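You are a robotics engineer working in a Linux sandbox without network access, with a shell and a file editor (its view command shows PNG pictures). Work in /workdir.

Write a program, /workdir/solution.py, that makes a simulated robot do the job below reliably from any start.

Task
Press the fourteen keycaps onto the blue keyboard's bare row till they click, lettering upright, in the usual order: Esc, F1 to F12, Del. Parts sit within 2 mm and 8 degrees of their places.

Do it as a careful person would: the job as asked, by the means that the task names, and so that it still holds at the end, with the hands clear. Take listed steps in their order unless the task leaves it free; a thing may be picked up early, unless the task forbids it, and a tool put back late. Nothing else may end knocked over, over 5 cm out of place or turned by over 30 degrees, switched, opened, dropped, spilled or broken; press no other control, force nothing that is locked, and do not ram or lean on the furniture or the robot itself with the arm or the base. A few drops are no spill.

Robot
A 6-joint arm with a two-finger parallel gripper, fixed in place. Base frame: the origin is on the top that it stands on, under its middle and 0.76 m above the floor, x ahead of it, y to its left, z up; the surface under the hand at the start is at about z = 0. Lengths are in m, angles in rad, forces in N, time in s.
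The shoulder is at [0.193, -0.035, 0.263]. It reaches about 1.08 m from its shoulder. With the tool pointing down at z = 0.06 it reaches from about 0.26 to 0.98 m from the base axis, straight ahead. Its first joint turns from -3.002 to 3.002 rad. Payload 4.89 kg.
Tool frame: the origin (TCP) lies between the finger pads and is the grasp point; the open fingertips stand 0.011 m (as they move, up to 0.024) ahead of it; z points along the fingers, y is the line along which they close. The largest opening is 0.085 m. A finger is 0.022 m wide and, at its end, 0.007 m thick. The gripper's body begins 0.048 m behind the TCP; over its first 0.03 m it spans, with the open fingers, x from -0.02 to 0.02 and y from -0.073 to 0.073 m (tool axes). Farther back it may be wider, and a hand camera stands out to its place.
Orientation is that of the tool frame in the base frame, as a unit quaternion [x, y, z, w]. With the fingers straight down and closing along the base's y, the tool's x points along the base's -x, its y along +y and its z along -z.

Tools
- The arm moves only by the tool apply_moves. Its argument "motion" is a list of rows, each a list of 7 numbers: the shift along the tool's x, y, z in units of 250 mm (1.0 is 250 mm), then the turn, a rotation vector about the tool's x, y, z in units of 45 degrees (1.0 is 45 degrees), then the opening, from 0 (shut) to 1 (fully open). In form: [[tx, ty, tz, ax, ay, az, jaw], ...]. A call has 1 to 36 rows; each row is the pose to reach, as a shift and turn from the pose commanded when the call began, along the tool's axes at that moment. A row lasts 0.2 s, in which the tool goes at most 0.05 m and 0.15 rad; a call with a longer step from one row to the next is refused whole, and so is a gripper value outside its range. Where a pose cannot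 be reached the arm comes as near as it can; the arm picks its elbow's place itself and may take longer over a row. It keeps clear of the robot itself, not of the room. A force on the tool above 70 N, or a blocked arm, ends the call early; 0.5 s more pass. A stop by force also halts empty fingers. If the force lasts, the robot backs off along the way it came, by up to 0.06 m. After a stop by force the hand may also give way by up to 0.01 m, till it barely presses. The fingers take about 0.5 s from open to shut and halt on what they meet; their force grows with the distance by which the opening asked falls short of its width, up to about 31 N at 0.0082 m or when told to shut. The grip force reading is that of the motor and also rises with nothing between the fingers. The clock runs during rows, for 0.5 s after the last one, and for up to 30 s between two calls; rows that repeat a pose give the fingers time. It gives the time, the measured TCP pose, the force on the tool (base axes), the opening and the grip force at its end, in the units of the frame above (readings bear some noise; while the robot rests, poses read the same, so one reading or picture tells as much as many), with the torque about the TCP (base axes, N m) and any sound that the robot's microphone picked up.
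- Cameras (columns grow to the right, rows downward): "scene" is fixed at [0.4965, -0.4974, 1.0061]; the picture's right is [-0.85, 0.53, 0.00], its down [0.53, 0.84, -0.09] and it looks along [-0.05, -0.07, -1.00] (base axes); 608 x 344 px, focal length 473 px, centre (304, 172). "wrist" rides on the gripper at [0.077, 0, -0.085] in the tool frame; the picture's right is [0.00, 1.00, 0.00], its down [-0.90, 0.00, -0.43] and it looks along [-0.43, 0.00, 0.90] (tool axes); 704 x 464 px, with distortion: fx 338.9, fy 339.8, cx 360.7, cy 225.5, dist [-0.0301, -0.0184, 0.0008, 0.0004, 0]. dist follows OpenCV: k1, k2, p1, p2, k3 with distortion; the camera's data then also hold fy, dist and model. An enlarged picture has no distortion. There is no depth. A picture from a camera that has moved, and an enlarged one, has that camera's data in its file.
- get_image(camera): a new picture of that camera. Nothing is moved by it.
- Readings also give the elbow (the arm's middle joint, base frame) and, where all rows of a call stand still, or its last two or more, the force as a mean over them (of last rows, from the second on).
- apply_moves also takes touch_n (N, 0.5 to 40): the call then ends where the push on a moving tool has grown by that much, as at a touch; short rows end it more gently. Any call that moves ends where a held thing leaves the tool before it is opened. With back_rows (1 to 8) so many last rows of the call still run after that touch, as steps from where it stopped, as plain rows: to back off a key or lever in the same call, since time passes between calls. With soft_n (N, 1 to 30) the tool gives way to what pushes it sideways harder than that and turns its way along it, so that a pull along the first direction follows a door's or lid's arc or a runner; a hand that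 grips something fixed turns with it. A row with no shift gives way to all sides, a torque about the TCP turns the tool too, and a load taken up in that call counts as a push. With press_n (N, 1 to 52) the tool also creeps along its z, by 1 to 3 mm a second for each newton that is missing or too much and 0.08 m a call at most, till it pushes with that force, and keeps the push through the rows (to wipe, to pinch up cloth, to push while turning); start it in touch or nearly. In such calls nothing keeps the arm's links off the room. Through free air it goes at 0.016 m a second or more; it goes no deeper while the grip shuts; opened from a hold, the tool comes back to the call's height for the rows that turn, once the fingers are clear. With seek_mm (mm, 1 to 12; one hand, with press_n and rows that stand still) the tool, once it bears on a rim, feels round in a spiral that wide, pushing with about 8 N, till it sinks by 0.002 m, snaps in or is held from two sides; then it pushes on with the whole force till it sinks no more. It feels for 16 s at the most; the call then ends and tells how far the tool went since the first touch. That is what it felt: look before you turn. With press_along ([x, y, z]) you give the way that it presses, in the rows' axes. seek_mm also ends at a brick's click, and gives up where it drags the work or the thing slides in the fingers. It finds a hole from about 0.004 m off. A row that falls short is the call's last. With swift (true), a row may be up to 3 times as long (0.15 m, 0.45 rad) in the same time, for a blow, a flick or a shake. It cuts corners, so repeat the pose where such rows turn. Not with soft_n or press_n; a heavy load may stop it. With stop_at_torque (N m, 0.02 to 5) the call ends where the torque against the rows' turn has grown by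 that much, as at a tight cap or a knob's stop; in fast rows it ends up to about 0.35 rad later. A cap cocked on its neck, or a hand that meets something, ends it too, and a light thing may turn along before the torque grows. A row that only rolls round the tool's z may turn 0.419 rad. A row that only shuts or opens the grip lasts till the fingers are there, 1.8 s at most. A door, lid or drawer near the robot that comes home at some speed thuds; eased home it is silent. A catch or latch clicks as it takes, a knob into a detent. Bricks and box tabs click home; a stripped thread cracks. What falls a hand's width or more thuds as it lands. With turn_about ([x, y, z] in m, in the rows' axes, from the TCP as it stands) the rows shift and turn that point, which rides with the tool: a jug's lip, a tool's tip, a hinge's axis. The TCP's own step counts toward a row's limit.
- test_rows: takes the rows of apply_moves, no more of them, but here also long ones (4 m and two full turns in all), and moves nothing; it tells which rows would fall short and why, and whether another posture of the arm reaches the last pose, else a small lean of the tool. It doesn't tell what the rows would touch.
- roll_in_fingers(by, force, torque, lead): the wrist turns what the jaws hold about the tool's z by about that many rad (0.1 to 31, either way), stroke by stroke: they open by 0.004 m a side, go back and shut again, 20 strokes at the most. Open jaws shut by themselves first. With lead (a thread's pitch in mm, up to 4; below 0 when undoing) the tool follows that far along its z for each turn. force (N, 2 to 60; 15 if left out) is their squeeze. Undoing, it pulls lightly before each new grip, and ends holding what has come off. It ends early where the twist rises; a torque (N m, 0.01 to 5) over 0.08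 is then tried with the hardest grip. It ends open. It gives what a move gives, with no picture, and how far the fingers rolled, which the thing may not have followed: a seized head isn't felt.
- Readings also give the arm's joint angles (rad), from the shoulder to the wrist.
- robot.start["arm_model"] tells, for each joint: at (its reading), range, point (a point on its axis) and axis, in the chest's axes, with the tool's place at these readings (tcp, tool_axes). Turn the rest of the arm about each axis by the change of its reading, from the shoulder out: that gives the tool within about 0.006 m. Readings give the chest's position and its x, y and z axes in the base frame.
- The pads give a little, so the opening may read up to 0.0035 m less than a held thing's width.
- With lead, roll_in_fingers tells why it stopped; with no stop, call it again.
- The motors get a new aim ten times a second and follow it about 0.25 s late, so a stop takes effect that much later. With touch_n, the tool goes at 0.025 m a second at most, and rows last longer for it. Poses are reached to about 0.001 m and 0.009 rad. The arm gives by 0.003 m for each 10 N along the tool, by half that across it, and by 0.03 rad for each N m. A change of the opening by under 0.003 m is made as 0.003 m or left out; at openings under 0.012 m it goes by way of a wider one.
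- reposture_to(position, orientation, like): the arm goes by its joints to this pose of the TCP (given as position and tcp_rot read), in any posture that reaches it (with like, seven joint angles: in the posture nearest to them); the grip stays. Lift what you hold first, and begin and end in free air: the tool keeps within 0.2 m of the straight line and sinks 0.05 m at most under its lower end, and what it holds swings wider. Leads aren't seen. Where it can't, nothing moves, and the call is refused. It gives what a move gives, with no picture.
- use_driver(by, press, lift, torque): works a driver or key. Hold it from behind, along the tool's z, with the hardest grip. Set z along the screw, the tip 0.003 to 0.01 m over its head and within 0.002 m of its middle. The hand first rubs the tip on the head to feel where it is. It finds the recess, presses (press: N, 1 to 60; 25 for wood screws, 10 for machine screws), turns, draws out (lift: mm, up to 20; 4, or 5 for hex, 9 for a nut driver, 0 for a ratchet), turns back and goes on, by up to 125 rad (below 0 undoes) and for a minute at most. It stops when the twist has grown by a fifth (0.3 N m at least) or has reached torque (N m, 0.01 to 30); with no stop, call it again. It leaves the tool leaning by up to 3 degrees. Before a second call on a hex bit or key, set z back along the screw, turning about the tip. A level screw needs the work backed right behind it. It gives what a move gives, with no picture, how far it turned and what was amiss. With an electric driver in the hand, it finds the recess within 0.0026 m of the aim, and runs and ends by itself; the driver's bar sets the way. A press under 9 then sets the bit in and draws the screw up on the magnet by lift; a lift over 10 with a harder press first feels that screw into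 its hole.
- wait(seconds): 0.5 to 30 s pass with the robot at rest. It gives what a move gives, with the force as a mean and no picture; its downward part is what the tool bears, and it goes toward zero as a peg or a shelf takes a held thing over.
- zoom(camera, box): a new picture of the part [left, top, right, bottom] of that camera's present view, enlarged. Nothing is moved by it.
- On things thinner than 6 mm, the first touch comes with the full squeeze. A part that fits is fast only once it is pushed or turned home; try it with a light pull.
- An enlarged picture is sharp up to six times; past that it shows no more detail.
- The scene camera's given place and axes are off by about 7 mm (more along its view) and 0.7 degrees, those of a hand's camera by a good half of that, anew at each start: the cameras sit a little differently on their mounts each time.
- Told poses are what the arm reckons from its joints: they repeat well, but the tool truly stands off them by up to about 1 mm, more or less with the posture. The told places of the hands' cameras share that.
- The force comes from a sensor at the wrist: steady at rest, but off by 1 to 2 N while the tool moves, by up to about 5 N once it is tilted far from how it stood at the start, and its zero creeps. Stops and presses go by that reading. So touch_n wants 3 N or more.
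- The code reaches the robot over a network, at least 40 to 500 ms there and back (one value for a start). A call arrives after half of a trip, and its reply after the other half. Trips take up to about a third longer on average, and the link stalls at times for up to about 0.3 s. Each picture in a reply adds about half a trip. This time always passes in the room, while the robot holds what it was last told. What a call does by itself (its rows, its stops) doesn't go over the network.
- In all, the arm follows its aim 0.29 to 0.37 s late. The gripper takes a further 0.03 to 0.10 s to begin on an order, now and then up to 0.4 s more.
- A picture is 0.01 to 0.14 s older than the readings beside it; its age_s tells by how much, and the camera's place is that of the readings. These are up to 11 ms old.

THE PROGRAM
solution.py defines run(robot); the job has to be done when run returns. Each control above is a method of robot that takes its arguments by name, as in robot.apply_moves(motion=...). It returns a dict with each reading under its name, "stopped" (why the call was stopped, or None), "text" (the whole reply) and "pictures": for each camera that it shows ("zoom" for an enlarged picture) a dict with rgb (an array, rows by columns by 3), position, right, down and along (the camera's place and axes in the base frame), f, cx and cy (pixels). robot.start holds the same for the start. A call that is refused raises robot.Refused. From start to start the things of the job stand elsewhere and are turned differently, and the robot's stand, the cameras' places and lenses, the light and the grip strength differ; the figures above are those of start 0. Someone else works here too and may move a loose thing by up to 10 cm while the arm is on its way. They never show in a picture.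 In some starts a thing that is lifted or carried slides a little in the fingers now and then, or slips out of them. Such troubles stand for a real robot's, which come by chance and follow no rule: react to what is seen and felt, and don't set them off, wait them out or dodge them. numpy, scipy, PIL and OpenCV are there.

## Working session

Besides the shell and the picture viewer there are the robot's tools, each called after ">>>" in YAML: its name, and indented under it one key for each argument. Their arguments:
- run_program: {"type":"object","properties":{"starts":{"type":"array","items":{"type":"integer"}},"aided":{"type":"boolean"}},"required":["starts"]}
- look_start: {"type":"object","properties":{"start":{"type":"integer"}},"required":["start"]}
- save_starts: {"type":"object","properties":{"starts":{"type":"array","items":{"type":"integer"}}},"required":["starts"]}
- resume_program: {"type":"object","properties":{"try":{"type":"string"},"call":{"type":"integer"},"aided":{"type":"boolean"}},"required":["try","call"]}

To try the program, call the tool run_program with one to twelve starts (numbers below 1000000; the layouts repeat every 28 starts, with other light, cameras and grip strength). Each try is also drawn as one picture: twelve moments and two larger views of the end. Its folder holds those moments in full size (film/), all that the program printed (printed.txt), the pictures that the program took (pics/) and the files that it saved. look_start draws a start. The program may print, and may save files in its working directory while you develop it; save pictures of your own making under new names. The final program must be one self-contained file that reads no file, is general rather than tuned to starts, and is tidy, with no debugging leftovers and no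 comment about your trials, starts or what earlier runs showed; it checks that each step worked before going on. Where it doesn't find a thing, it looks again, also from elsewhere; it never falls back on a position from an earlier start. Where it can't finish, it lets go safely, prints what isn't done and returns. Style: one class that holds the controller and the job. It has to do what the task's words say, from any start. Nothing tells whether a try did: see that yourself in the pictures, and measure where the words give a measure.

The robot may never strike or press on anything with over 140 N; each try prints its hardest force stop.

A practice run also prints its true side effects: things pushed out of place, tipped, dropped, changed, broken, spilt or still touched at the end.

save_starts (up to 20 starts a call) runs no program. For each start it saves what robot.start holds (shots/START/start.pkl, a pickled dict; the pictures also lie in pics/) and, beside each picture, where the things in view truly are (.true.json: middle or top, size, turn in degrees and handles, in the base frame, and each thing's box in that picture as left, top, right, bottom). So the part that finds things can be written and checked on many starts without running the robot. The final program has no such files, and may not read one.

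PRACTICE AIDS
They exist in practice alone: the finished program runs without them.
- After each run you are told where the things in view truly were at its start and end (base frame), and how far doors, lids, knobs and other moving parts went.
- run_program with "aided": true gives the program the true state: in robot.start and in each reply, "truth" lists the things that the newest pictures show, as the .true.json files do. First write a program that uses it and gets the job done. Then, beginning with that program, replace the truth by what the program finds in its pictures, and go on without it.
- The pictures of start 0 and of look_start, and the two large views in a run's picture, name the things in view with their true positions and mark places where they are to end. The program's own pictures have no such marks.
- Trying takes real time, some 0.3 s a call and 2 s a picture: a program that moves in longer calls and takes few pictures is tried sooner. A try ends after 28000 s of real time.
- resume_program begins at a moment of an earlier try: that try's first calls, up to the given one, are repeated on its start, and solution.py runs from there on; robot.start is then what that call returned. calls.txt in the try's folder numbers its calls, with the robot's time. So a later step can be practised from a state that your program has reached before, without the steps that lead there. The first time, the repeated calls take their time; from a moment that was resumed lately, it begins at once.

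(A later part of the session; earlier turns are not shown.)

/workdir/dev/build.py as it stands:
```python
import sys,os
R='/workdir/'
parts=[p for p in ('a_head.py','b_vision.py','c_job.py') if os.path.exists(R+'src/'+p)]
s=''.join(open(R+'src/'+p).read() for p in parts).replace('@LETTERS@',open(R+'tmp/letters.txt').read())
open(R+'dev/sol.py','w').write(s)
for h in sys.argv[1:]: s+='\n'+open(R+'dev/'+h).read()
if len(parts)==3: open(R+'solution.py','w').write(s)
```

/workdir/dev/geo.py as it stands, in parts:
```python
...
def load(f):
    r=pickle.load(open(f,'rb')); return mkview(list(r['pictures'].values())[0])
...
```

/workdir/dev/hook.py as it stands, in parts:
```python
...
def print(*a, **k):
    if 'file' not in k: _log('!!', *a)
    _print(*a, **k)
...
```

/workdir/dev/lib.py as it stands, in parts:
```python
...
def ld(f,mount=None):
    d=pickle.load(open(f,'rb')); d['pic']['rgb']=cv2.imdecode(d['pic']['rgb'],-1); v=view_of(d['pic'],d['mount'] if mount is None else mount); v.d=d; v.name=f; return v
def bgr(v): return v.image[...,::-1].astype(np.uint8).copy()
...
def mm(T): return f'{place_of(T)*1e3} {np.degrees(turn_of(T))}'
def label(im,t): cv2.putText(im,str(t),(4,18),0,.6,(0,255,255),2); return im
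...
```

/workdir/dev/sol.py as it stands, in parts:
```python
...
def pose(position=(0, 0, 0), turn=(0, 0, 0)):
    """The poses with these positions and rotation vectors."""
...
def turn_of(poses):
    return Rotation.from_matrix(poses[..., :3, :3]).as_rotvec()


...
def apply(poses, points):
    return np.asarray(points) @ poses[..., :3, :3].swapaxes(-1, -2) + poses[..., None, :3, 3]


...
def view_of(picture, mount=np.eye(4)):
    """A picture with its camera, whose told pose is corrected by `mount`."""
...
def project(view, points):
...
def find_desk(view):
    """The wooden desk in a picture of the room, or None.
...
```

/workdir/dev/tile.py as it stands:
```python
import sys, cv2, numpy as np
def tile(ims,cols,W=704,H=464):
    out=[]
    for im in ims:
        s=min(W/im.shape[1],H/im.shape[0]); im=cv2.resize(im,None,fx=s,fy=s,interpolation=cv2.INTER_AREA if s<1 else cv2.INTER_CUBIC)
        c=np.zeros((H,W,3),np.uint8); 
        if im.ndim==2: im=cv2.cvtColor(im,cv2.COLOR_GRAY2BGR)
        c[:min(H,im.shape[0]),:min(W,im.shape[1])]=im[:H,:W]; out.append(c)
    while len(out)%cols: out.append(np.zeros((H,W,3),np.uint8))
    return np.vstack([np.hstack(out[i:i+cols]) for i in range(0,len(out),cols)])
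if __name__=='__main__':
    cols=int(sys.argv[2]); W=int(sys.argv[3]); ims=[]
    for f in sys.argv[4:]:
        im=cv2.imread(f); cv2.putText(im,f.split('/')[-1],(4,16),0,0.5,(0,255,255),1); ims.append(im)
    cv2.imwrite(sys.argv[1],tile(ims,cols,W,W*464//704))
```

```bash
cd /workdir; sed -n 1,34p runs/029_start122/log.txt | cut -c1-190; grep "  survey" runs/027_start66/log.txt | cut -c1-220; cd dev; cat > t27.py <<'EOF'
from lib import *
ims=[]
for d in sys.argv[1:]:
    fs=sorted(glob.glob(f'/workdir/runs/{d}/v*_get_.pkl')); v=ld(fs[0]); D=ld(fs[7]).d
    desk,b=find_desk(v); print(d,mm(desk),b*1e3,'later',D['bounds']*1e3)
    im=bgr(v)
    for bb,c in ((b,(0,255,0)),(D['bounds'],(255,0,255))):
        P=project(v,apply(desk,[(bb[0],bb[2],0),(bb[1],bb[2],0),(bb[1],bb[3],0),(bb[0],bb[3],0)])).astype(np.int32)
        cv2.polylines(im,[P],True,c,1); cv2.line(im,tuple(map(int,P[0])),tuple(map(int,P[1])),(0,0,255),2)
    ims.append(label(im,d))
cv2.imwrite('o.png',np.hstack(ims))
EOF
python3 t27.py 029_start122 027_start66
```

```text
#1 get_image _run_code/persist/find_work
#2 t5 find_row/look_at/travel 17 [564.4 328.7 211. ] F [-0.6, -0.3, -0.3] w 0.0267 0.0  
#3 get_image find_row/look_at/picture
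#4 t7 find_row/look_at/travel 5 [657.5 294.2 205.9] F [-0.4, -0.5, -0.6] w 0.0267 0.0  
#5 get_image find_row/look_at/picture
  row [14] mount [-0.    0.   -0.03] [ 0.   -0.    0.02] level -22.1 ERR [-3.83  6.45 -2.15] [0.   0.   0.17]
#6 t13 persist/calibrate/travel 20 [640.1 283.4 158.7] F [0.1, -0.9, 0.1] w 0.0267 0.0  
#7 t16 persist/calibrate/travel 15 [629.3 274.5 126. ] F [-0.1, -0.9, 0.2] w 0.0267 0.1  
#8 get_image persist/calibrate/picture
  row [14, 14] mount [ 3.73 -1.49 -1.09] [-0.88  0.11  0.23] level -21.2 ERR [ 0.15  2.61 -1.18] [0.   0.   0.09]
#9 t21 persist/calibrate/travel 18 [581.  262.6 169.1] F [0.4, -0.1, 0.3] w 0.0267 0.1  
#10 get_image persist/calibrate/picture
#11 t26 persist/calibrate/travel 20 [615.7 292.9 144.5] F [0.0, -0.2, 0.2] w 0.0267 0.1  
#12 t30 persist/calibrate/travel 15 [640.2 314.4 127.2] F [-0.3, -0.3, -0.2] w 0.0267 0.1  
#13 get_image persist/calibrate/picture
#14 t33 persist/calibrate/travel 14 [561.7 220.3 147.6] F [0.3, 0.5, 0.7] w 0.0267 0.0  
#15 get_image persist/calibrate/picture
  row [14, 14, 13] mount [ 3.89  0.7  -1.94] [-0.51  0.05  0.2 ] level -20.0 ERR [0.09 2.57 0.04] [0.   0.   0.06]
#16 t38 persist/calibrate/travel 20 [565.1 273.3 162.2] F [0.6, -0.1, 0.7] w 0.0267 0.0  
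#17 t41 persist/calibrate/travel 11 [566.3 300.1 170.2] F [0.2, 0.2, 0.4] w 0.0267 0.0  
#18 get_image persist/calibrate/picture
  row [14, 14, 13, 14] mount [ 3.47  0.09 -1.62] [-0.63  0.17  0.07] level -20.6 ERR [ 0.19  2.69 -0.57] [0.  0.  0.2]
#19 t45 persist/calibrate/travel 14 [597.9 314.5 127.4] F [0.1, 0.5, 0.6] w 0.0267 0.0  
#20 get_image persist/calibrate/picture
#21 t48 persist/calibrate/travel 12 [659.5 230.2 102.2] F [-0.8, -1.1, 0.0] w 0.0267 0.1  
#22 get_image persist/calibrate/picture
#23 t51 survey/look_at/travel 7 [689.2 214.  146.1] F [-0.1, -0.5, -0.5] w 0.0267 0.1  
#24 get_image survey/look_at/picture
#25 zoom read_all/read/close_up
  read [425.31 239.5  -12.57] Esc 0.992 [428.77 240.09 -20.12] [  0.    -0.01 -29.25] ERR [-0.23  0.09 -0.12] [ 0.   -0.01 -0.25] tilt 0
#26 t53 survey/look_at/travel 4 [734.4 169.6 145.7] F [-0.2, -0.9, 0.4] w 0.0267 0.0  stopped in row 4: the arm was blocked; the commanded pose is now the measured one
!! Caps: a move was stopped
#27 t54 persist/get_clear/rise 2 [734.5 169.5 145.7] F [-0.25, -0.74, 0.34] w 0.0267 0.1  
#28 t55 survey/look_at/travel 4 [734.  170.7 145.6] F [-0.2, -0.7, 0.3] w 0.0267 0.0  stopped in row 2: the arm was blocked (forearm on something outside); the commanded pose is now the meas
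  survey [0, 1, 2, 3, 4, 5, 6, 7, 8, 9, 10, 11, 12, 13] tones [-0.05  0.57 97.57] bounds [-734.99  145.01 -994.44 -422.2 ] [-719.59  160.41 -984.42 -428.17]
029_start122 [0. 0. 0.] [  0.    0.  134.5] [-900.47  -20.47 -909.61 -411.24] later [-900.47  -20.47 -909.61 -411.24]
027_start66 [0. 0. 0.] [  0.    0.  135.5] [-719.59  160.41 -984.42 -428.17] later [-762.38  117.62 -986.48 -421.56]
```

View /workdir/dev/o.png

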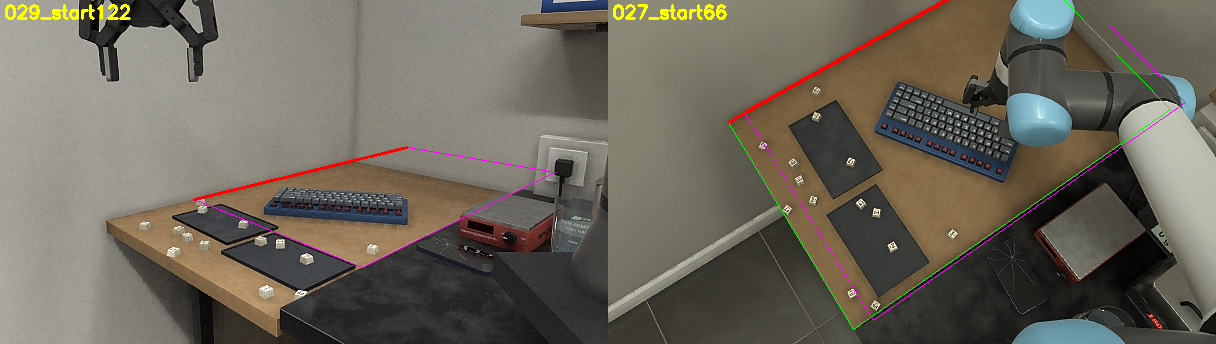

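>>> save_starts:
  starts: [122,200,201,202,203,204,205,206,207,208,209,210,211,212,213,214,215,216,217,218]

```text
shots/122: start.pkl, pics/000_scene.true.json, pics/000_wrist.true.json
shots/200: start.pkl, pics/000_scene.true.json, pics/000_wrist.true.json
shots/201: start.pkl, pics/000_scene.true.json, pics/000_wrist.true.json
shots/202: start.pkl, pics/000_scene.true.json, pics/000_wrist.true.json
shots/203: start.pkl, pics/000_scene.true.json, pics/000_wrist.true.json
shots/204: start.pkl, pics/000_scene.true.json, pics/000_wrist.true.json
shots/205: start.pkl, pics/000_scene.true.json, pics/000_wrist.true.json
shots/206: start.pkl, pics/000_scene.true.json, pics/000_wrist.true.json
shots/207: start.pkl, pics/000_scene.true.json, pics/000_wrist.true.json
shots/208: start.pkl, pics/000_scene.true.json, pics/000_wrist.true.json
shots/209: start.pkl, pics/000_scene.true.json, pics/000_wrist.true.json
shots/210: start.pkl, pics/000_scene.true.json, pics/000_wrist.true.json
shots/211: start.pkl, pics/000_scene.true.json, pics/000_wrist.true.json
shots/212: start.pkl, pics/000_scene.true.json, pics/000_wrist.true.json
shots/213: start.pkl, pics/000_scene.true.json, pics/000_wrist.true.json
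shots/214: start.pkl, pics/000_scene.true.json, pics/000_wrist.true.json
shots/215: start.pkl, pics/000_scene.true.json, pics/000_wrist.true.json
shots/216: start.pkl, pics/000_scene.true.json, pics/000_wrist.true.json
shots/217: start.pkl, pics/000_scene.true.json, pics/000_wrist.true.json
shots/218: start.pkl, pics/000_scene.true.json, pics/000_wrist.true.json
```

```bash
cd /workdir; ls shots | tr '\n' ' '; ls shots/122 shots/122/pics; python3 -c "
import json;d=json.load(open(__import__('glob').glob('shots/122/pics/*scene*.true.json')[0]))
for t in (d if isinstance(d,list) else d.get('things',d)):
    if t['name']!='keycap': print(t)" | cut -c1-260
```

```text
0 1 10 11 12 122 13 14 15 16 17 18 19 2 20 200 201 202 203 204 205 206 207 208 209 21 210 211 212 213 214 215 216 217 218 22 23 24 25 26 27 28 29 3 30 31 32 33 34 35 36 37 38 39 4 5 6 7 8 9 shots/122:
pics
start.pkl

shots/122/pics:
000_scene.json
000_scene.png
000_scene.true.json
000_wrist.json
000_wrist.png
000_wrist.true.json
{'name': 'blue keyboard', 'centre': [0.673, 0.288, -0.003], 'size': [0.326, 0.144, 0.033], 'yaw': 78.0, 'tilt': 0, 'foot_top_z': [-0.02, 0.013], 'box': [264, 187, 408, 225]}
{'name': 'drying tray', 'centre': [0.389, 0.4, -0.016], 'size': [0.214, 0.132, 0.007], 'yaw': -135.0, 'tilt': 0, 'foot_top_z': [-0.02, -0.013], 'box': [221, 232, 356, 292]}
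```

>>> save_starts:
  starts: [219,220,221,222,223,224,225,226,227,228,229,230,231,232,233,234,235,236,237,238]

```text
shots/219: start.pkl, pics/000_scene.true.json, pics/000_wrist.true.json
shots/220: start.pkl, pics/000_scene.true.json, pics/000_wrist.true.json
shots/221: start.pkl, pics/000_scene.true.json, pics/000_wrist.true.json
shots/222: start.pkl, pics/000_scene.true.json, pics/000_wrist.true.json
shots/223: start.pkl, pics/000_scene.true.json, pics/000_wrist.true.json
shots/224: start.pkl, pics/000_scene.true.json, pics/000_wrist.true.json
shots/225: start.pkl, pics/000_scene.true.json, pics/000_wrist.true.json
shots/226: start.pkl, pics/000_scene.true.json, pics/000_wrist.true.json
shots/227: start.pkl, pics/000_scene.true.json, pics/000_wrist.true.json
shots/228: start.pkl, pics/000_scene.true.json, pics/000_wrist.true.json
shots/229: start.pkl, pics/000_scene.true.json, pics/000_wrist.true.json
shots/230: start.pkl, pics/000_scene.true.json, pics/000_wrist.true.json
shots/231: start.pkl, pics/000_scene.true.json, pics/000_wrist.true.json
shots/232: start.pkl, pics/000_scene.true.json, pics/000_wrist.true.json
shots/233: start.pkl, pics/000_scene.true.json, pics/000_wrist.true.json
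shots/234: start.pkl, pics/000_scene.true.json, pics/000_wrist.true.json
shots/235: start.pkl, pics/000_scene.true.json, pics/000_wrist.true.json
shots/236: start.pkl, pics/000_scene.true.json, pics/000_wrist.true.json
shots/237: start.pkl, pics/000_scene.true.json, pics/000_wrist.true.json
shots/238: start.pkl, pics/000_scene.true.json, pics/000_wrist.true.json
```

>>> save_starts:
  starts: [239,240,241,242,243,244,245,246,247,248,249,250,251,252,253,254,255,256,257,258]

```text
shots/239: start.pkl, pics/000_scene.true.json, pics/000_wrist.true.json
shots/240: start.pkl, pics/000_scene.true.json, pics/000_wrist.true.json
shots/241: start.pkl, pics/000_scene.true.json, pics/000_wrist.true.json
shots/242: start.pkl, pics/000_scene.true.json, pics/000_wrist.true.json
shots/243: start.pkl, pics/000_scene.true.json, pics/000_wrist.true.json
shots/244: start.pkl, pics/000_scene.true.json, pics/000_wrist.true.json
shots/245: start.pkl, pics/000_scene.true.json, pics/000_wrist.true.json
shots/246: start.pkl, pics/000_scene.true.json, pics/000_wrist.true.json
shots/247: start.pkl, pics/000_scene.true.json, pics/000_wrist.true.json
shots/248: start.pkl, pics/000_scene.true.json, pics/000_wrist.true.json
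shots/249: start.pkl, pics/000_scene.true.json, pics/000_wrist.true.json
shots/250: start.pkl, pics/000_scene.true.json, pics/000_wrist.true.json
shots/251: start.pkl, pics/000_scene.true.json, pics/000_wrist.true.json
shots/252: start.pkl, pics/000_scene.true.json, pics/000_wrist.true.json
shots/253: start.pkl, pics/000_scene.true.json, pics/000_wrist.true.json
shots/254: start.pkl, pics/000_scene.true.json, pics/000_wrist.true.json
shots/255: start.pkl, pics/000_scene.true.json, pics/000_wrist.true.json
shots/256: start.pkl, pics/000_scene.true.json, pics/000_wrist.true.json
shots/257: start.pkl, pics/000_scene.true.json, pics/000_wrist.true.json
shots/258: start.pkl, pics/000_scene.true.json, pics/000_wrist.true.json
```

>>> save_starts:
  starts: [259,260,261,262,263,264,265,266,267,268,269,270,271,272,273,274,275,276,277,278]

```text
shots/259: start.pkl, pics/000_scene.true.json, pics/000_wrist.true.json
shots/260: start.pkl, pics/000_scene.true.json, pics/000_wrist.true.json
shots/261: start.pkl, pics/000_scene.true.json, pics/000_wrist.true.json
shots/262: start.pkl, pics/000_scene.true.json, pics/000_wrist.true.json
shots/263: start.pkl, pics/000_scene.true.json, pics/000_wrist.true.json
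shots/264: start.pkl, pics/000_scene.true.json, pics/000_wrist.true.json
shots/265: start.pkl, pics/000_scene.true.json, pics/000_wrist.true.json
shots/266: start.pkl, pics/000_scene.true.json, pics/000_wrist.true.json
shots/267: start.pkl, pics/000_scene.true.json, pics/000_wrist.true.json
shots/268: start.pkl, pics/000_scene.true.json, pics/000_wrist.true.json
shots/269: start.pkl, pics/000_scene.true.json, pics/000_wrist.true.json
shots/270: start.pkl, pics/000_scene.true.json, pics/000_wrist.true.json
shots/271: start.pkl, pics/000_scene.true.json, pics/000_wrist.true.json
shots/272: start.pkl, pics/000_scene.true.json, pics/000_wrist.true.json
shots/273: start.pkl, pics/000_scene.true.json, pics/000_wrist.true.json
shots/274: start.pkl, pics/000_scene.true.json, pics/000_wrist.true.json
shots/275: start.pkl, pics/000_scene.true.json, pics/000_wrist.true.json
shots/276: start.pkl, pics/000_scene.true.json, pics/000_wrist.true.json
shots/277: start.pkl, pics/000_scene.true.json, pics/000_wrist.true.json
shots/278: start.pkl, pics/000_scene.true.json, pics/000_wrist.true.json
```

```bash
cd /workdir/dev; python3 build.py hook.py; cat > t28.py <<'EOF'
from lib import *
def shot(n):
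    s=pickle.load(open(f'/workdir/shots/{n}/start.pkl','rb')); v=view_of(s['pictures']['scene']); v.s=s
    T=json.load(open(f'/workdir/shots/{n}/pics/000_scene.true.json')); v.T=T if isinstance(T,list) else T['things']; return v
NS=sorted(int(x) for x in os.listdir('/workdir/shots'))
if __name__=='__main__':
    out=[]
    for n in NS:
        v=shot(n); f=find_desk(v); kb=[t for t in v.T if 'keyboard' in t['name']]
        el=np.degrees(np.arcsin(-v.pose[2,2]))
        out.append((n%28,n,el,v.pose[2,3],*( [np.degrees(turn_of(f[0])[2]),*(f[1][1:]*1e3)] if f else [np.nan]*4)))
    out.sort()
    for L in range(28):
        print(L,' | '.join(f'{o[1]} e{o[2]:.0f} {o[4]:.0f} {o[5]:.0f} {o[6]:.0f} {o[7]:.0f}' for o in out if o[0]==L))
EOF
python3 t28.py
```

```text
0 0 e85 45 101 -1092 -529 | 28 e37 44 146 -1077 -511 | 224 e76 45 81 -1073 -519 | 252 e68 45 93 -1093 -542
1 1 e32 89 163 -1075 -523 | 29 e48 90 112 -1077 -530 | 225 e52 90 128 -1071 -519 | 253 e84 89 90 -1084 -524
2 2 e73 134 107 -999 -437 | 30 e67 136 78 -974 -418 | 226 e78 134 112 -981 -429 | 254 e72 135 99 -979 -419
3 3 e81 45 141 -1127 -570 | 31 e67 45 169 -1135 -579 | 227 e68 45 149 -1148 -586 | 255 e73 45 148 -1129 -569
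4 4 e79 0 645 -351 217 | 32 e80 0 664 -341 233 | 200 e75 -1 656 -338 237 | 228 e55 -0 665 -332 240 | 256 e77 0 642 -338 222
5 5 e69 45 100 -1094 -535 | 33 e69 45 85 -1094 -539 | 201 e71 46 92 -1096 -532 | 229 e82 45 119 -1095 -530 | 257 e70 46 92 -1064 -510
6 6 e65 90 97 -1081 -528 | 34 e88 90 85 -1089 -528 | 202 e76 90 104 -1099 -538 | 230 e82 90 97 -1081 -525 | 258 e65 90 86 -1074 -521
7 7 e47 90 173 -1034 -488 | 35 e47 90 169 -1021 -467 | 203 e73 90 147 -1032 -482 | 231 e67 90 156 -1038 -476 | 259 e75 90 145 -1049 -483
8 8 e81 135 144 -1081 -522 | 36 e79 134 160 -1047 -505 | 204 e53 134 165 -1084 -527 | 232 e85 135 150 -1089 -524 | 260 e50 136 178 -1070 -523
9 9 e80 134 163 -1096 -540 | 37 e73 135 141 -1067 -507 | 205 e75 134 176 -1073 -517 | 233 e83 135 140 -1087 -532 | 261 e73 135 150 -1073 -517
10 10 e46 136 159 -991 -430 | 38 e37 134 187 -950 -411 | 122 e14 134 -15 -912 -412 | 206 e82 134 160 -981 -420 | 234 e40 136 178 -996 -426 | 262 e41 135 184 -987 -430
11 11 e81 90 118 -1138 -580 | 39 e82 90 147 -1131 -578 | 207 e68 90 145 -1145 -581 | 235 e75 90 142 -1127 -571 | 263 e68 90 153 -1129 -572
12 12 e68 90 162 -1132 -571 | 208 e79 90 149 -1140 -582 | 236 e74 90 147 -1131 -572 | 264 e74 90 149 -1128 -580
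13 13 e82 -0 653 -341 231 | 209 e76 0 634 -346 210 | 237 e78 nan nan nan nan | 265 e36 0 662 -358 217
14 14 e78 135 135 -1082 -528 | 210 e78 135 145 -1087 -525 | 238 e70 134 137 -1083 -526 | 266 e70 136 119 -1099 -536
15 15 e83 135 146 -1125 -573 | 211 e49 134 193 -1135 -580 | 239 e74 136 138 -1139 -577 | 267 e89 134 147 -1118 -563
16 16 e82 135 91 -991 -426 | 212 e80 135 74 -973 -419 | 240 e72 134 71 -986 -424 | 268 e89 136 99 -993 -430
17 17 e78 45 142 -1124 -574 | 213 e72 44 165 -1146 -585 | 241 e70 46 160 -1125 -572 | 269 e47 45 187 -1145 -584
18 18 e78 0 646 -347 221 | 214 e79 -0 665 -334 242 | 242 e78 0 643 -363 190 | 270 e82 -0 652 -344 232
19 19 e73 136 147 -1093 -529 | 215 e73 136 145 -1094 -536 | 243 e68 134 153 -1088 -530 | 271 e68 135 111 -1078 -525
20 20 e77 136 96 -972 -419 | 216 e77 136 82 -995 -433 | 244 e83 134 93 -977 -420 | 272 e77 136 98 -981 -420
21 21 e74 135 158 -1030 -477 | 217 e73 135 146 -1040 -483 | 245 e75 134 154 -1031 -475 | 273 e79 134 184 -1051 -494
22 22 e38 134 153 -1060 -517 | 218 e34 134 152 -1065 -520 | 246 e81 135 93 -1082 -529 | 274 e84 135 88 -1097 -534
23 23 e75 45 172 -1028 -474 | 219 e69 45 148 -1052 -485 | 247 e75 45 130 -1050 -492 | 275 e66 46 129 -1039 -482
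24 24 e71 90 87 -1088 -529 | 220 e83 90 99 -1099 -548 | 248 e80 90 92 -1072 -520 | 276 e73 90 89 -1093 -529
25 25 e86 90 92 -1053 -502 | 221 e78 90 88 -1077 -530 | 249 e81 90 122 -1097 -534 | 277 e80 90 95 -1086 -528
26 26 e74 134 163 -1088 -524 | 222 e76 136 144 -1068 -514 | 250 e86 134 152 -1075 -517 | 278 e44 135 173 -1096 -534
27 27 e52 134 126 -984 -436 | 223 e68 135 131 -980 -428 | 251 e54 134 111 -986 -437
```

```bash
cd /workdir; wc -l src/*.py; cat src/a_head.py; cat dev/t28.py; cat dev/t27.py
```

```text
  246 src/a_head.py
  241 src/b_vision.py
  746 src/c_job.py
 1233 total
"""Press the fourteen keycaps onto the bare row of the blue keyboard, from Esc to Del.

Poses are 4x4 matrices in the base frame, and most helpers take stacks of them. A cap's frame lies
in the middle of its foot, x along its lettering and z through its top. The row's frame lies in the
middle of the bare row, x from Esc to Del, at the level of a seated cap's foot.
"""
import base64
import itertools
import zlib
from collections import defaultdict
from types import SimpleNamespace

import cv2
import numpy as np
from numpy.linalg import inv, norm
from scipy import ndimage
from scipy.optimize import least_squares
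from scipy.spatial.transform import Rotation

# The keyboard, its caps and their surroundings (m).
LABELS = ['Esc'] + [f'F{n}' for n in range(1, 13)] + ['Del']
TUMBLED = -1                                # stands for the number of a cap whose lettering faces away
SEATS = 0.01905 * np.array([-7.5, -6, -5, -4, -3, -1.5, -0.5, 0.5, 1.5, 3, 4, 5, 6, 7.5])
CASE = (-0.163, 0.163, -0.125, 0.019)       # left, right, front, back in the row's frame
KEYS = (-0.153, 0.153, -0.117, -0.021)
ROW_HEIGHT, CASE_HEIGHT, KEYS_HEIGHT = 0.0243, 0.0183, 0.033
CAP_FOOT, CAP_TOP, CAP_HEIGHT = 0.0182, 0.0143, 0.0116
CORNERS = np.array([(x * side / 2, y * side / 2, z) for side, z in ((CAP_FOOT, 0), (CAP_TOP, CAP_HEIGHT))
                    for x, y in ((1, 1), (-1, 1), (-1, -1), (1, -1))])
TRAY_FLOOR, TRAY_RIM = 0.004, 0.007
LEDGES = np.array([0, TRAY_FLOOR, CASE_HEIGHT, 0.022, 0.026, 0.03, KEYS_HEIGHT, 0.036])   # where a cap may come to lie

# The desk stands in a corner, with a bench along its other side and a shelf over the back of that.
DESK_LENGTH = 0.88
BENCH_STEPS = [(0.0, 0.021), (0.03, 0.08), (0.11, 0.19)]    # beyond its edge, height kept free
SHELF_DEPTH, SHELF_HEIGHT = 0.24, 0.39

# The lettering of the caps: 14 patches of 44 x 44 cells with five shades of ink.
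LETTER_CELL = 0.0003
LETTERS = np.frombuffer(zlib.decompress(base64.b64decode('''
@LETTERS@
''')), np.uint8).reshape(14, 44, 44).astype(np.float32) / 4
INKED = ndimage.binary_dilation(LETTERS.any(0), iterations=2)

# The arm and the hand (m, rad).
SHOULDER = np.array([0.06, 0.0, 0.263])
SIDE_STEP, UPPER_ARM, FOREARM, WRIST, HAND = 0.134, 0.425, 0.3922, 0.1, 0.2421
JOINT_LOW = np.array([-2.9, -0.75, -1.0, -1.1, 0.32, -3.055])
JOINT_HIGH = np.array([2.9, 1.9, 4.0, 4.7, 2.82, 3.055])
LEAST_SPAN, MOST_SPAN = 0.152, 0.815        # from the shoulder to the wrist
STAND = np.array([                          # middles and half sizes of its plate, its mast and the arm's foot
    [(0, -0.041, 0.05), (0.155, 0.18, 0.06)], [(-0.09, -0.17, 0.5), (0.025, 0.025, 0.5)],
    [(0.06, 0, 0.2), (0.06, 0.06, 0.12)]])
FULL_OPENING, TIP, PAD_FLAT, PAD_CORNER = 0.085, 0.0244, 0.007, 0.004
HAND_BALLS = np.array(                      # x, y, z in the tool's frame, and radius
    [(0, side * y, z, 0.018) for side in (-1, 1) for y, z in ((.03, -.02), (.05, -.05), (.052, -.075))]
    + [(0, 0, -0.08, 0.035), (-0.042, 0, -0.1, 0.028), (0.082, 0, -0.099, 0.024)]
    + [(0, 0, z, 0.044) for z in (-0.12, -0.16, -0.2, -0.24, -0.275)])
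ARM_RADII = [0.048] * 3 + [0.065] * 4 + [0.058] * 3 + [0.052] * 3   # wrist, forearm's ends, upper arm, forearm

# How the job is done (m, N).
GRIP_HEIGHT = 0.004         # of the fingertips over the foot of a held cap
OPEN, RELEASE = 0.027, 0.024
HOVER = 0.05
TOUCH, HARDEST_PUSH = 4.0, 50.0
TIPPING_TURN = 1.2          # turns a tumbled cap over onto its next face
LIKELY, LEGIBLE, SURE = 0.75, 0.85, 0.95    # scores of a reading
FINGER_LINE = 255           # the fingers show below this line of the wrist camera's picture
MAP_CELL, MAP_HALF = 0.002, 1.4
UP = np.array([0.0, 0.0, 1.0])


# ---------------------------------------------------------------------------------- geometry

def pose(position=(0, 0, 0), turn=(0, 0, 0)):
    """The poses with these positions and rotation vectors."""
    position, turn = np.broadcast_arrays(np.array(position, float), np.array(turn, float))
    result = np.zeros(position.shape[:-1] + (4, 4))
    matrices = Rotation.from_rotvec(turn.reshape(-1, 3).copy()).as_matrix()
    result[..., :3, :3] = matrices.reshape(position.shape + (3,))
    result[..., :3, 3] = position
    result[..., 3, 3] = 1
    return result


def spin(angle, axis=UP):
    return pose(turn=np.multiply.outer(angle, axis))


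def lifted(poses, height):
    return pose(np.multiply.outer(height, UP)) @ poses


def turn_of(poses):
    return Rotation.from_matrix(poses[..., :3, :3]).as_rotvec()


def place_of(poses):
    return poses[..., :3, 3]


def apply(poses, points):
    return np.asarray(points) @ poses[..., :3, :3].swapaxes(-1, -2) + poses[..., None, :3, 3]


def gap(first, second):
    """The distance and the angle between poses."""
    step = inv(first) @ second
    return norm(place_of(step), axis=-1), norm(turn_of(step), axis=-1)


def between(first, second, shares):
    step = inv(first) @ second
    return first @ pose(np.multiply.outer(shares, place_of(step)), np.multiply.outer(shares, turn_of(step)))


def unit(vectors):
    return vectors / np.maximum(norm(vectors, axis=-1, keepdims=True), 1e-9)


def dot(first, second):
    return (first * second).sum(-1)


def ring(count):
    angles = np.arange(count) * 2 * np.pi / count
    return np.c_[np.cos(angles), np.sin(angles), np.zeros(count)]


def lattice(count, cell):
    """A square of points round the origin, laid out as a picture seen from above."""
    x, y = np.meshgrid(*[(np.arange(count) - (count - 1) / 2) * cell] * 2)
    return np.stack([x, -y, 0 * x], -1)


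def within(points, box, margin=0.0):
    x, y = points[..., 0], points[..., 1]
    return (x > box[0] - margin) & (x < box[1] + margin) & (y > box[2] - margin) & (y < box[3] + margin)


# ---------------------------------------------------------------------------------- the arm

def arm_for(tools):
    """Joint angles (elbow up), the middles of balls that fill the arm and its leeway to its limits (m)."""
    x, z = tools[..., :3, 0], tools[..., :3, 2]
    last = place_of(tools) - HAND * z - SHOULDER
    radius = np.maximum(norm(last[..., :2], axis=-1), SIDE_STEP)
    base = np.arctan2(last[..., 1], last[..., 0]) - np.arcsin(SIDE_STEP / radius)
    ahead = np.stack([np.cos(base), np.sin(base), 0 * base], -1)
    left = np.cross(UP, ahead)
    link = unit(np.cross(z, left))
    middle = last - WRIST * link
    out, high = dot(middle, ahead), middle[..., 2]
    cosine = (out ** 2 + high ** 2 - UPPER_ARM ** 2 - FOREARM ** 2) / (2 * UPPER_ARM * FOREARM)
    elbow = np.arccos(np.clip(cosine, -1, 1))
    upper = np.arctan2(out, high) - np.arctan2(FOREARM * np.sin(elbow), UPPER_ARM + FOREARM * np.cos(elbow))
    angles = np.stack([base, upper, elbow,
                       upper + elbow - np.arctan2(-link[..., 2], dot(link, ahead)),
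                       np.arctan2(dot(z, np.cross(left, link)), dot(z, left)),
                       np.arctan2(dot(z, np.cross(x, link)), -dot(link, x))], -1)
    leeway = np.min([0.2 * np.minimum(angles - JOINT_LOW, JOINT_HIGH - angles).min(-1), radius - SIDE_STEP - 0.02,
                     np.hypot(out, np.maximum(high, 0)) - LEAST_SPAN, MOST_SPAN - np.hypot(out, high)], 0)
    bend = UPPER_ARM * (np.sin(upper)[..., None] * ahead + np.cos(upper)[..., None] * UP)
    end = middle - SIDE_STEP * left
    balls = ([middle - side * left for side in (-0.02, 0.03, 0.08, SIDE_STEP)]
             + [bend + side * left for side in (-0.02, 0.07, 0.16)]
             + [share * bend + SIDE_STEP * left for share in (0.3, 0.5, 0.75)]
             + [bend + share * (end - bend) for share in (0.25, 0.5, 0.75)])
    return angles, SHOULDER + np.stack(balls, -2), leeway


def strain(tools):
    """What it costs to work so near to the arm's limits."""
    return 1.3 * (1 - np.sqrt(np.clip(arm_for(tools)[2] / 0.03, 0, 1)))


def tool_for(angles):
    """The tool's poses at these joint angles."""
    base, upper, elbow, pitch, lean, roll = np.moveaxis(angles, -1, 0)
    y_axis = (0, 1, 0)
    return (pose(SHOULDER) @ spin(base) @ pose((0, SIDE_STEP, 0)) @ spin(upper, y_axis)
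            @ pose(UP * UPPER_ARM) @ spin(elbow, y_axis) @ pose(UP * FOREARM) @ spin(-pitch, y_axis)
            @ pose((WRIST, 0, 0)) @ spin(-lean - np.pi / 2, (1, 0, 0)) @ spin(roll + np.pi) @ pose(UP * HAND))


def finger_points(opening):
    """Points on the outline of the fingers' lower ends, in the tool's frame."""
    pad = [(x, thick, TIP - back) for thick in (0.0005, 0.004, 0.0075)
           for x, back in ((0, 0), (.0035, 0), (.007, 0), (.01, .0012), (.011, .004), (.011, .012))]
    link = [(x, thick, TIP - back) for x in (0, 0.0075) for thick, back in ((.011, .007), (.014, .01), (.017, .024))]
    points = np.array(pad + link) + (0, opening / 2, 0)
    return np.vstack([points * (x, y, 1) for x in (-1, 1) for y in (-1, 1)])


def leaning(lean, pivot):
    """Poses in which the pads' ends just touch a face (z into it), their point `pivot` over its middle."""
    height = PAD_CORNER + (PAD_FLAT - abs(pivot)) * abs(np.sin(lean))
    return (pose(np.outer(-height, UP)) @ spin(lean, (0, 1, 0))
            @ pose(np.c_[-pivot, 0 * pivot, np.full_like(pivot, PAD_CORNER - TIP)]))


def pushes_on(cap):
    """The poses in which the shut fingers bear on the middle of a cap's top, and how awkward each is."""
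    turn, lean = np.array(list(itertools.product(
        np.arange(16) * np.pi / 8, np.radians([0, -15, 15, -25, 25, -35, 35, 45, 55])))).T
    top = cap @ pose(UP * CAP_HEIGHT) @ spin(turn) @ spin(np.pi, (0, 1, 0))
    return top @ leaning(lean, -PAD_FLAT * np.sign(lean)), 0.2 * (lean != 0) + (lean / 0.7) ** 2


def grips_on(cap):
    """The ways to take a cap by two opposite sides.

    The hand may lean about its closing line, and that line may be askew to the sides, as the cap
    turns into line when the fingers shut. Gives the tool's poses, the cap's pose in the tool once
    it is held, the openings needed and how awkward each grip is.
    """
    quarter, lean, skew = np.array(list(itertools.product(
        np.arange(4) * np.pi / 2, np.radians(np.arange(-10, 56, 5)), np.radians([0, -15, 15, -28, 28])))).T
    across = (cap @ spin(quarter))[:, :3, 1]
    down = unit(across * across[:, 2:] - UP)
    square = pose(np.tile(middle_of(cap), (len(lean), 1)))
    square[:, :3, :3] = np.stack([np.cross(across, down), across, down], -1)
    hand = pose(UP * (CAP_HEIGHT / 2 - GRIP_HEIGHT)) @ leaning(lean, -PAD_FLAT * np.clip(lean / 0.45, -1, 1))
    held = inv(square @ hand) @ cap
    usable = abs(across[:, 2]) < 0.55
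    slant = abs(lean_of(held) - 0.15) / 0.6
    cost = slant * np.minimum(slant, 1.4) + 3.5 * (skew != 0) + 4 * abs(skew) + 4 * abs(across[:, 2])
    return SimpleNamespace(tool=(square @ spin(skew) @ hand)[usable], held=held[usable],
                           opening=(OPEN + 0.012 * abs(skew))[usable], cost=cost[usable])


def middle_of(cap):
    return apply(cap, [UP * CAP_HEIGHT / 2])[0]


def lean_of(held):
    """How far the hand leans against a cap that is held so; above zero its camera is over the cap."""
    return np.arctan2(held[..., 0, 2], -held[..., 2, 2])


def tip_height(held):
    """How far the pads end above the foot of a cap that is held so."""
    corners = [(x, 0, TIP - PAD_CORNER) for x in (-PAD_FLAT, PAD_FLAT)]
    return apply(inv(held), corners)[..., 2].min(-1) - PAD_CORNER


from lib import *
def shot(n):
    s=pickle.load(open(f'/workdir/shots/{n}/start.pkl','rb')); v=view_of(s['pictures']['scene']); v.s=s
    T=json.load(open(f'/workdir/shots/{n}/pics/000_scene.true.json')); v.T=T if isinstance(T,list) else T['things']; return v
NS=sorted(int(x) for x in os.listdir('/workdir/shots'))
if __name__=='__main__':
    out=[]
    for n in NS:
        v=shot(n); f=find_desk(v); kb=[t for t in v.T if 'keyboard' in t['name']]
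        el=np.degrees(np.arcsin(-v.pose[2,2]))
        out.append((n%28,n,el,v.pose[2,3],*( [np.degrees(turn_of(f[0])[2]),*(f[1][1:]*1e3)] if f else [np.nan]*4)))
    out.sort()
    for L in range(28):
        print(L,' | '.join(f'{o[1]} e{o[2]:.0f} {o[4]:.0f} {o[5]:.0f} {o[6]:.0f} {o[7]:.0f}' for o in out if o[0]==L))
from lib import *
ims=[]
for d in sys.argv[1:]:
    fs=sorted(glob.glob(f'/workdir/runs/{d}/v*_get_.pkl')); v=ld(fs[0]); D=ld(fs[7]).d
    desk,b=find_desk(v); print(d,mm(desk),b*1e3,'later',D['bounds']*1e3)
    im=bgr(v)
    for bb,c in ((b,(0,255,0)),(D['bounds'],(255,0,255))):
        P=project(v,apply(desk,[(bb[0],bb[2],0),(bb[1],bb[2],0),(bb[1],bb[3],0),(bb[0],bb[3],0)])).astype(np.int32)
        cv2.polylines(im,[P],True,c,1); cv2.line(im,tuple(map(int,P[0])),tuple(map(int,P[1])),(0,0,255),2)
    ims.append(label(im,d))
cv2.imwrite('o.png',np.hstack(ims))
```

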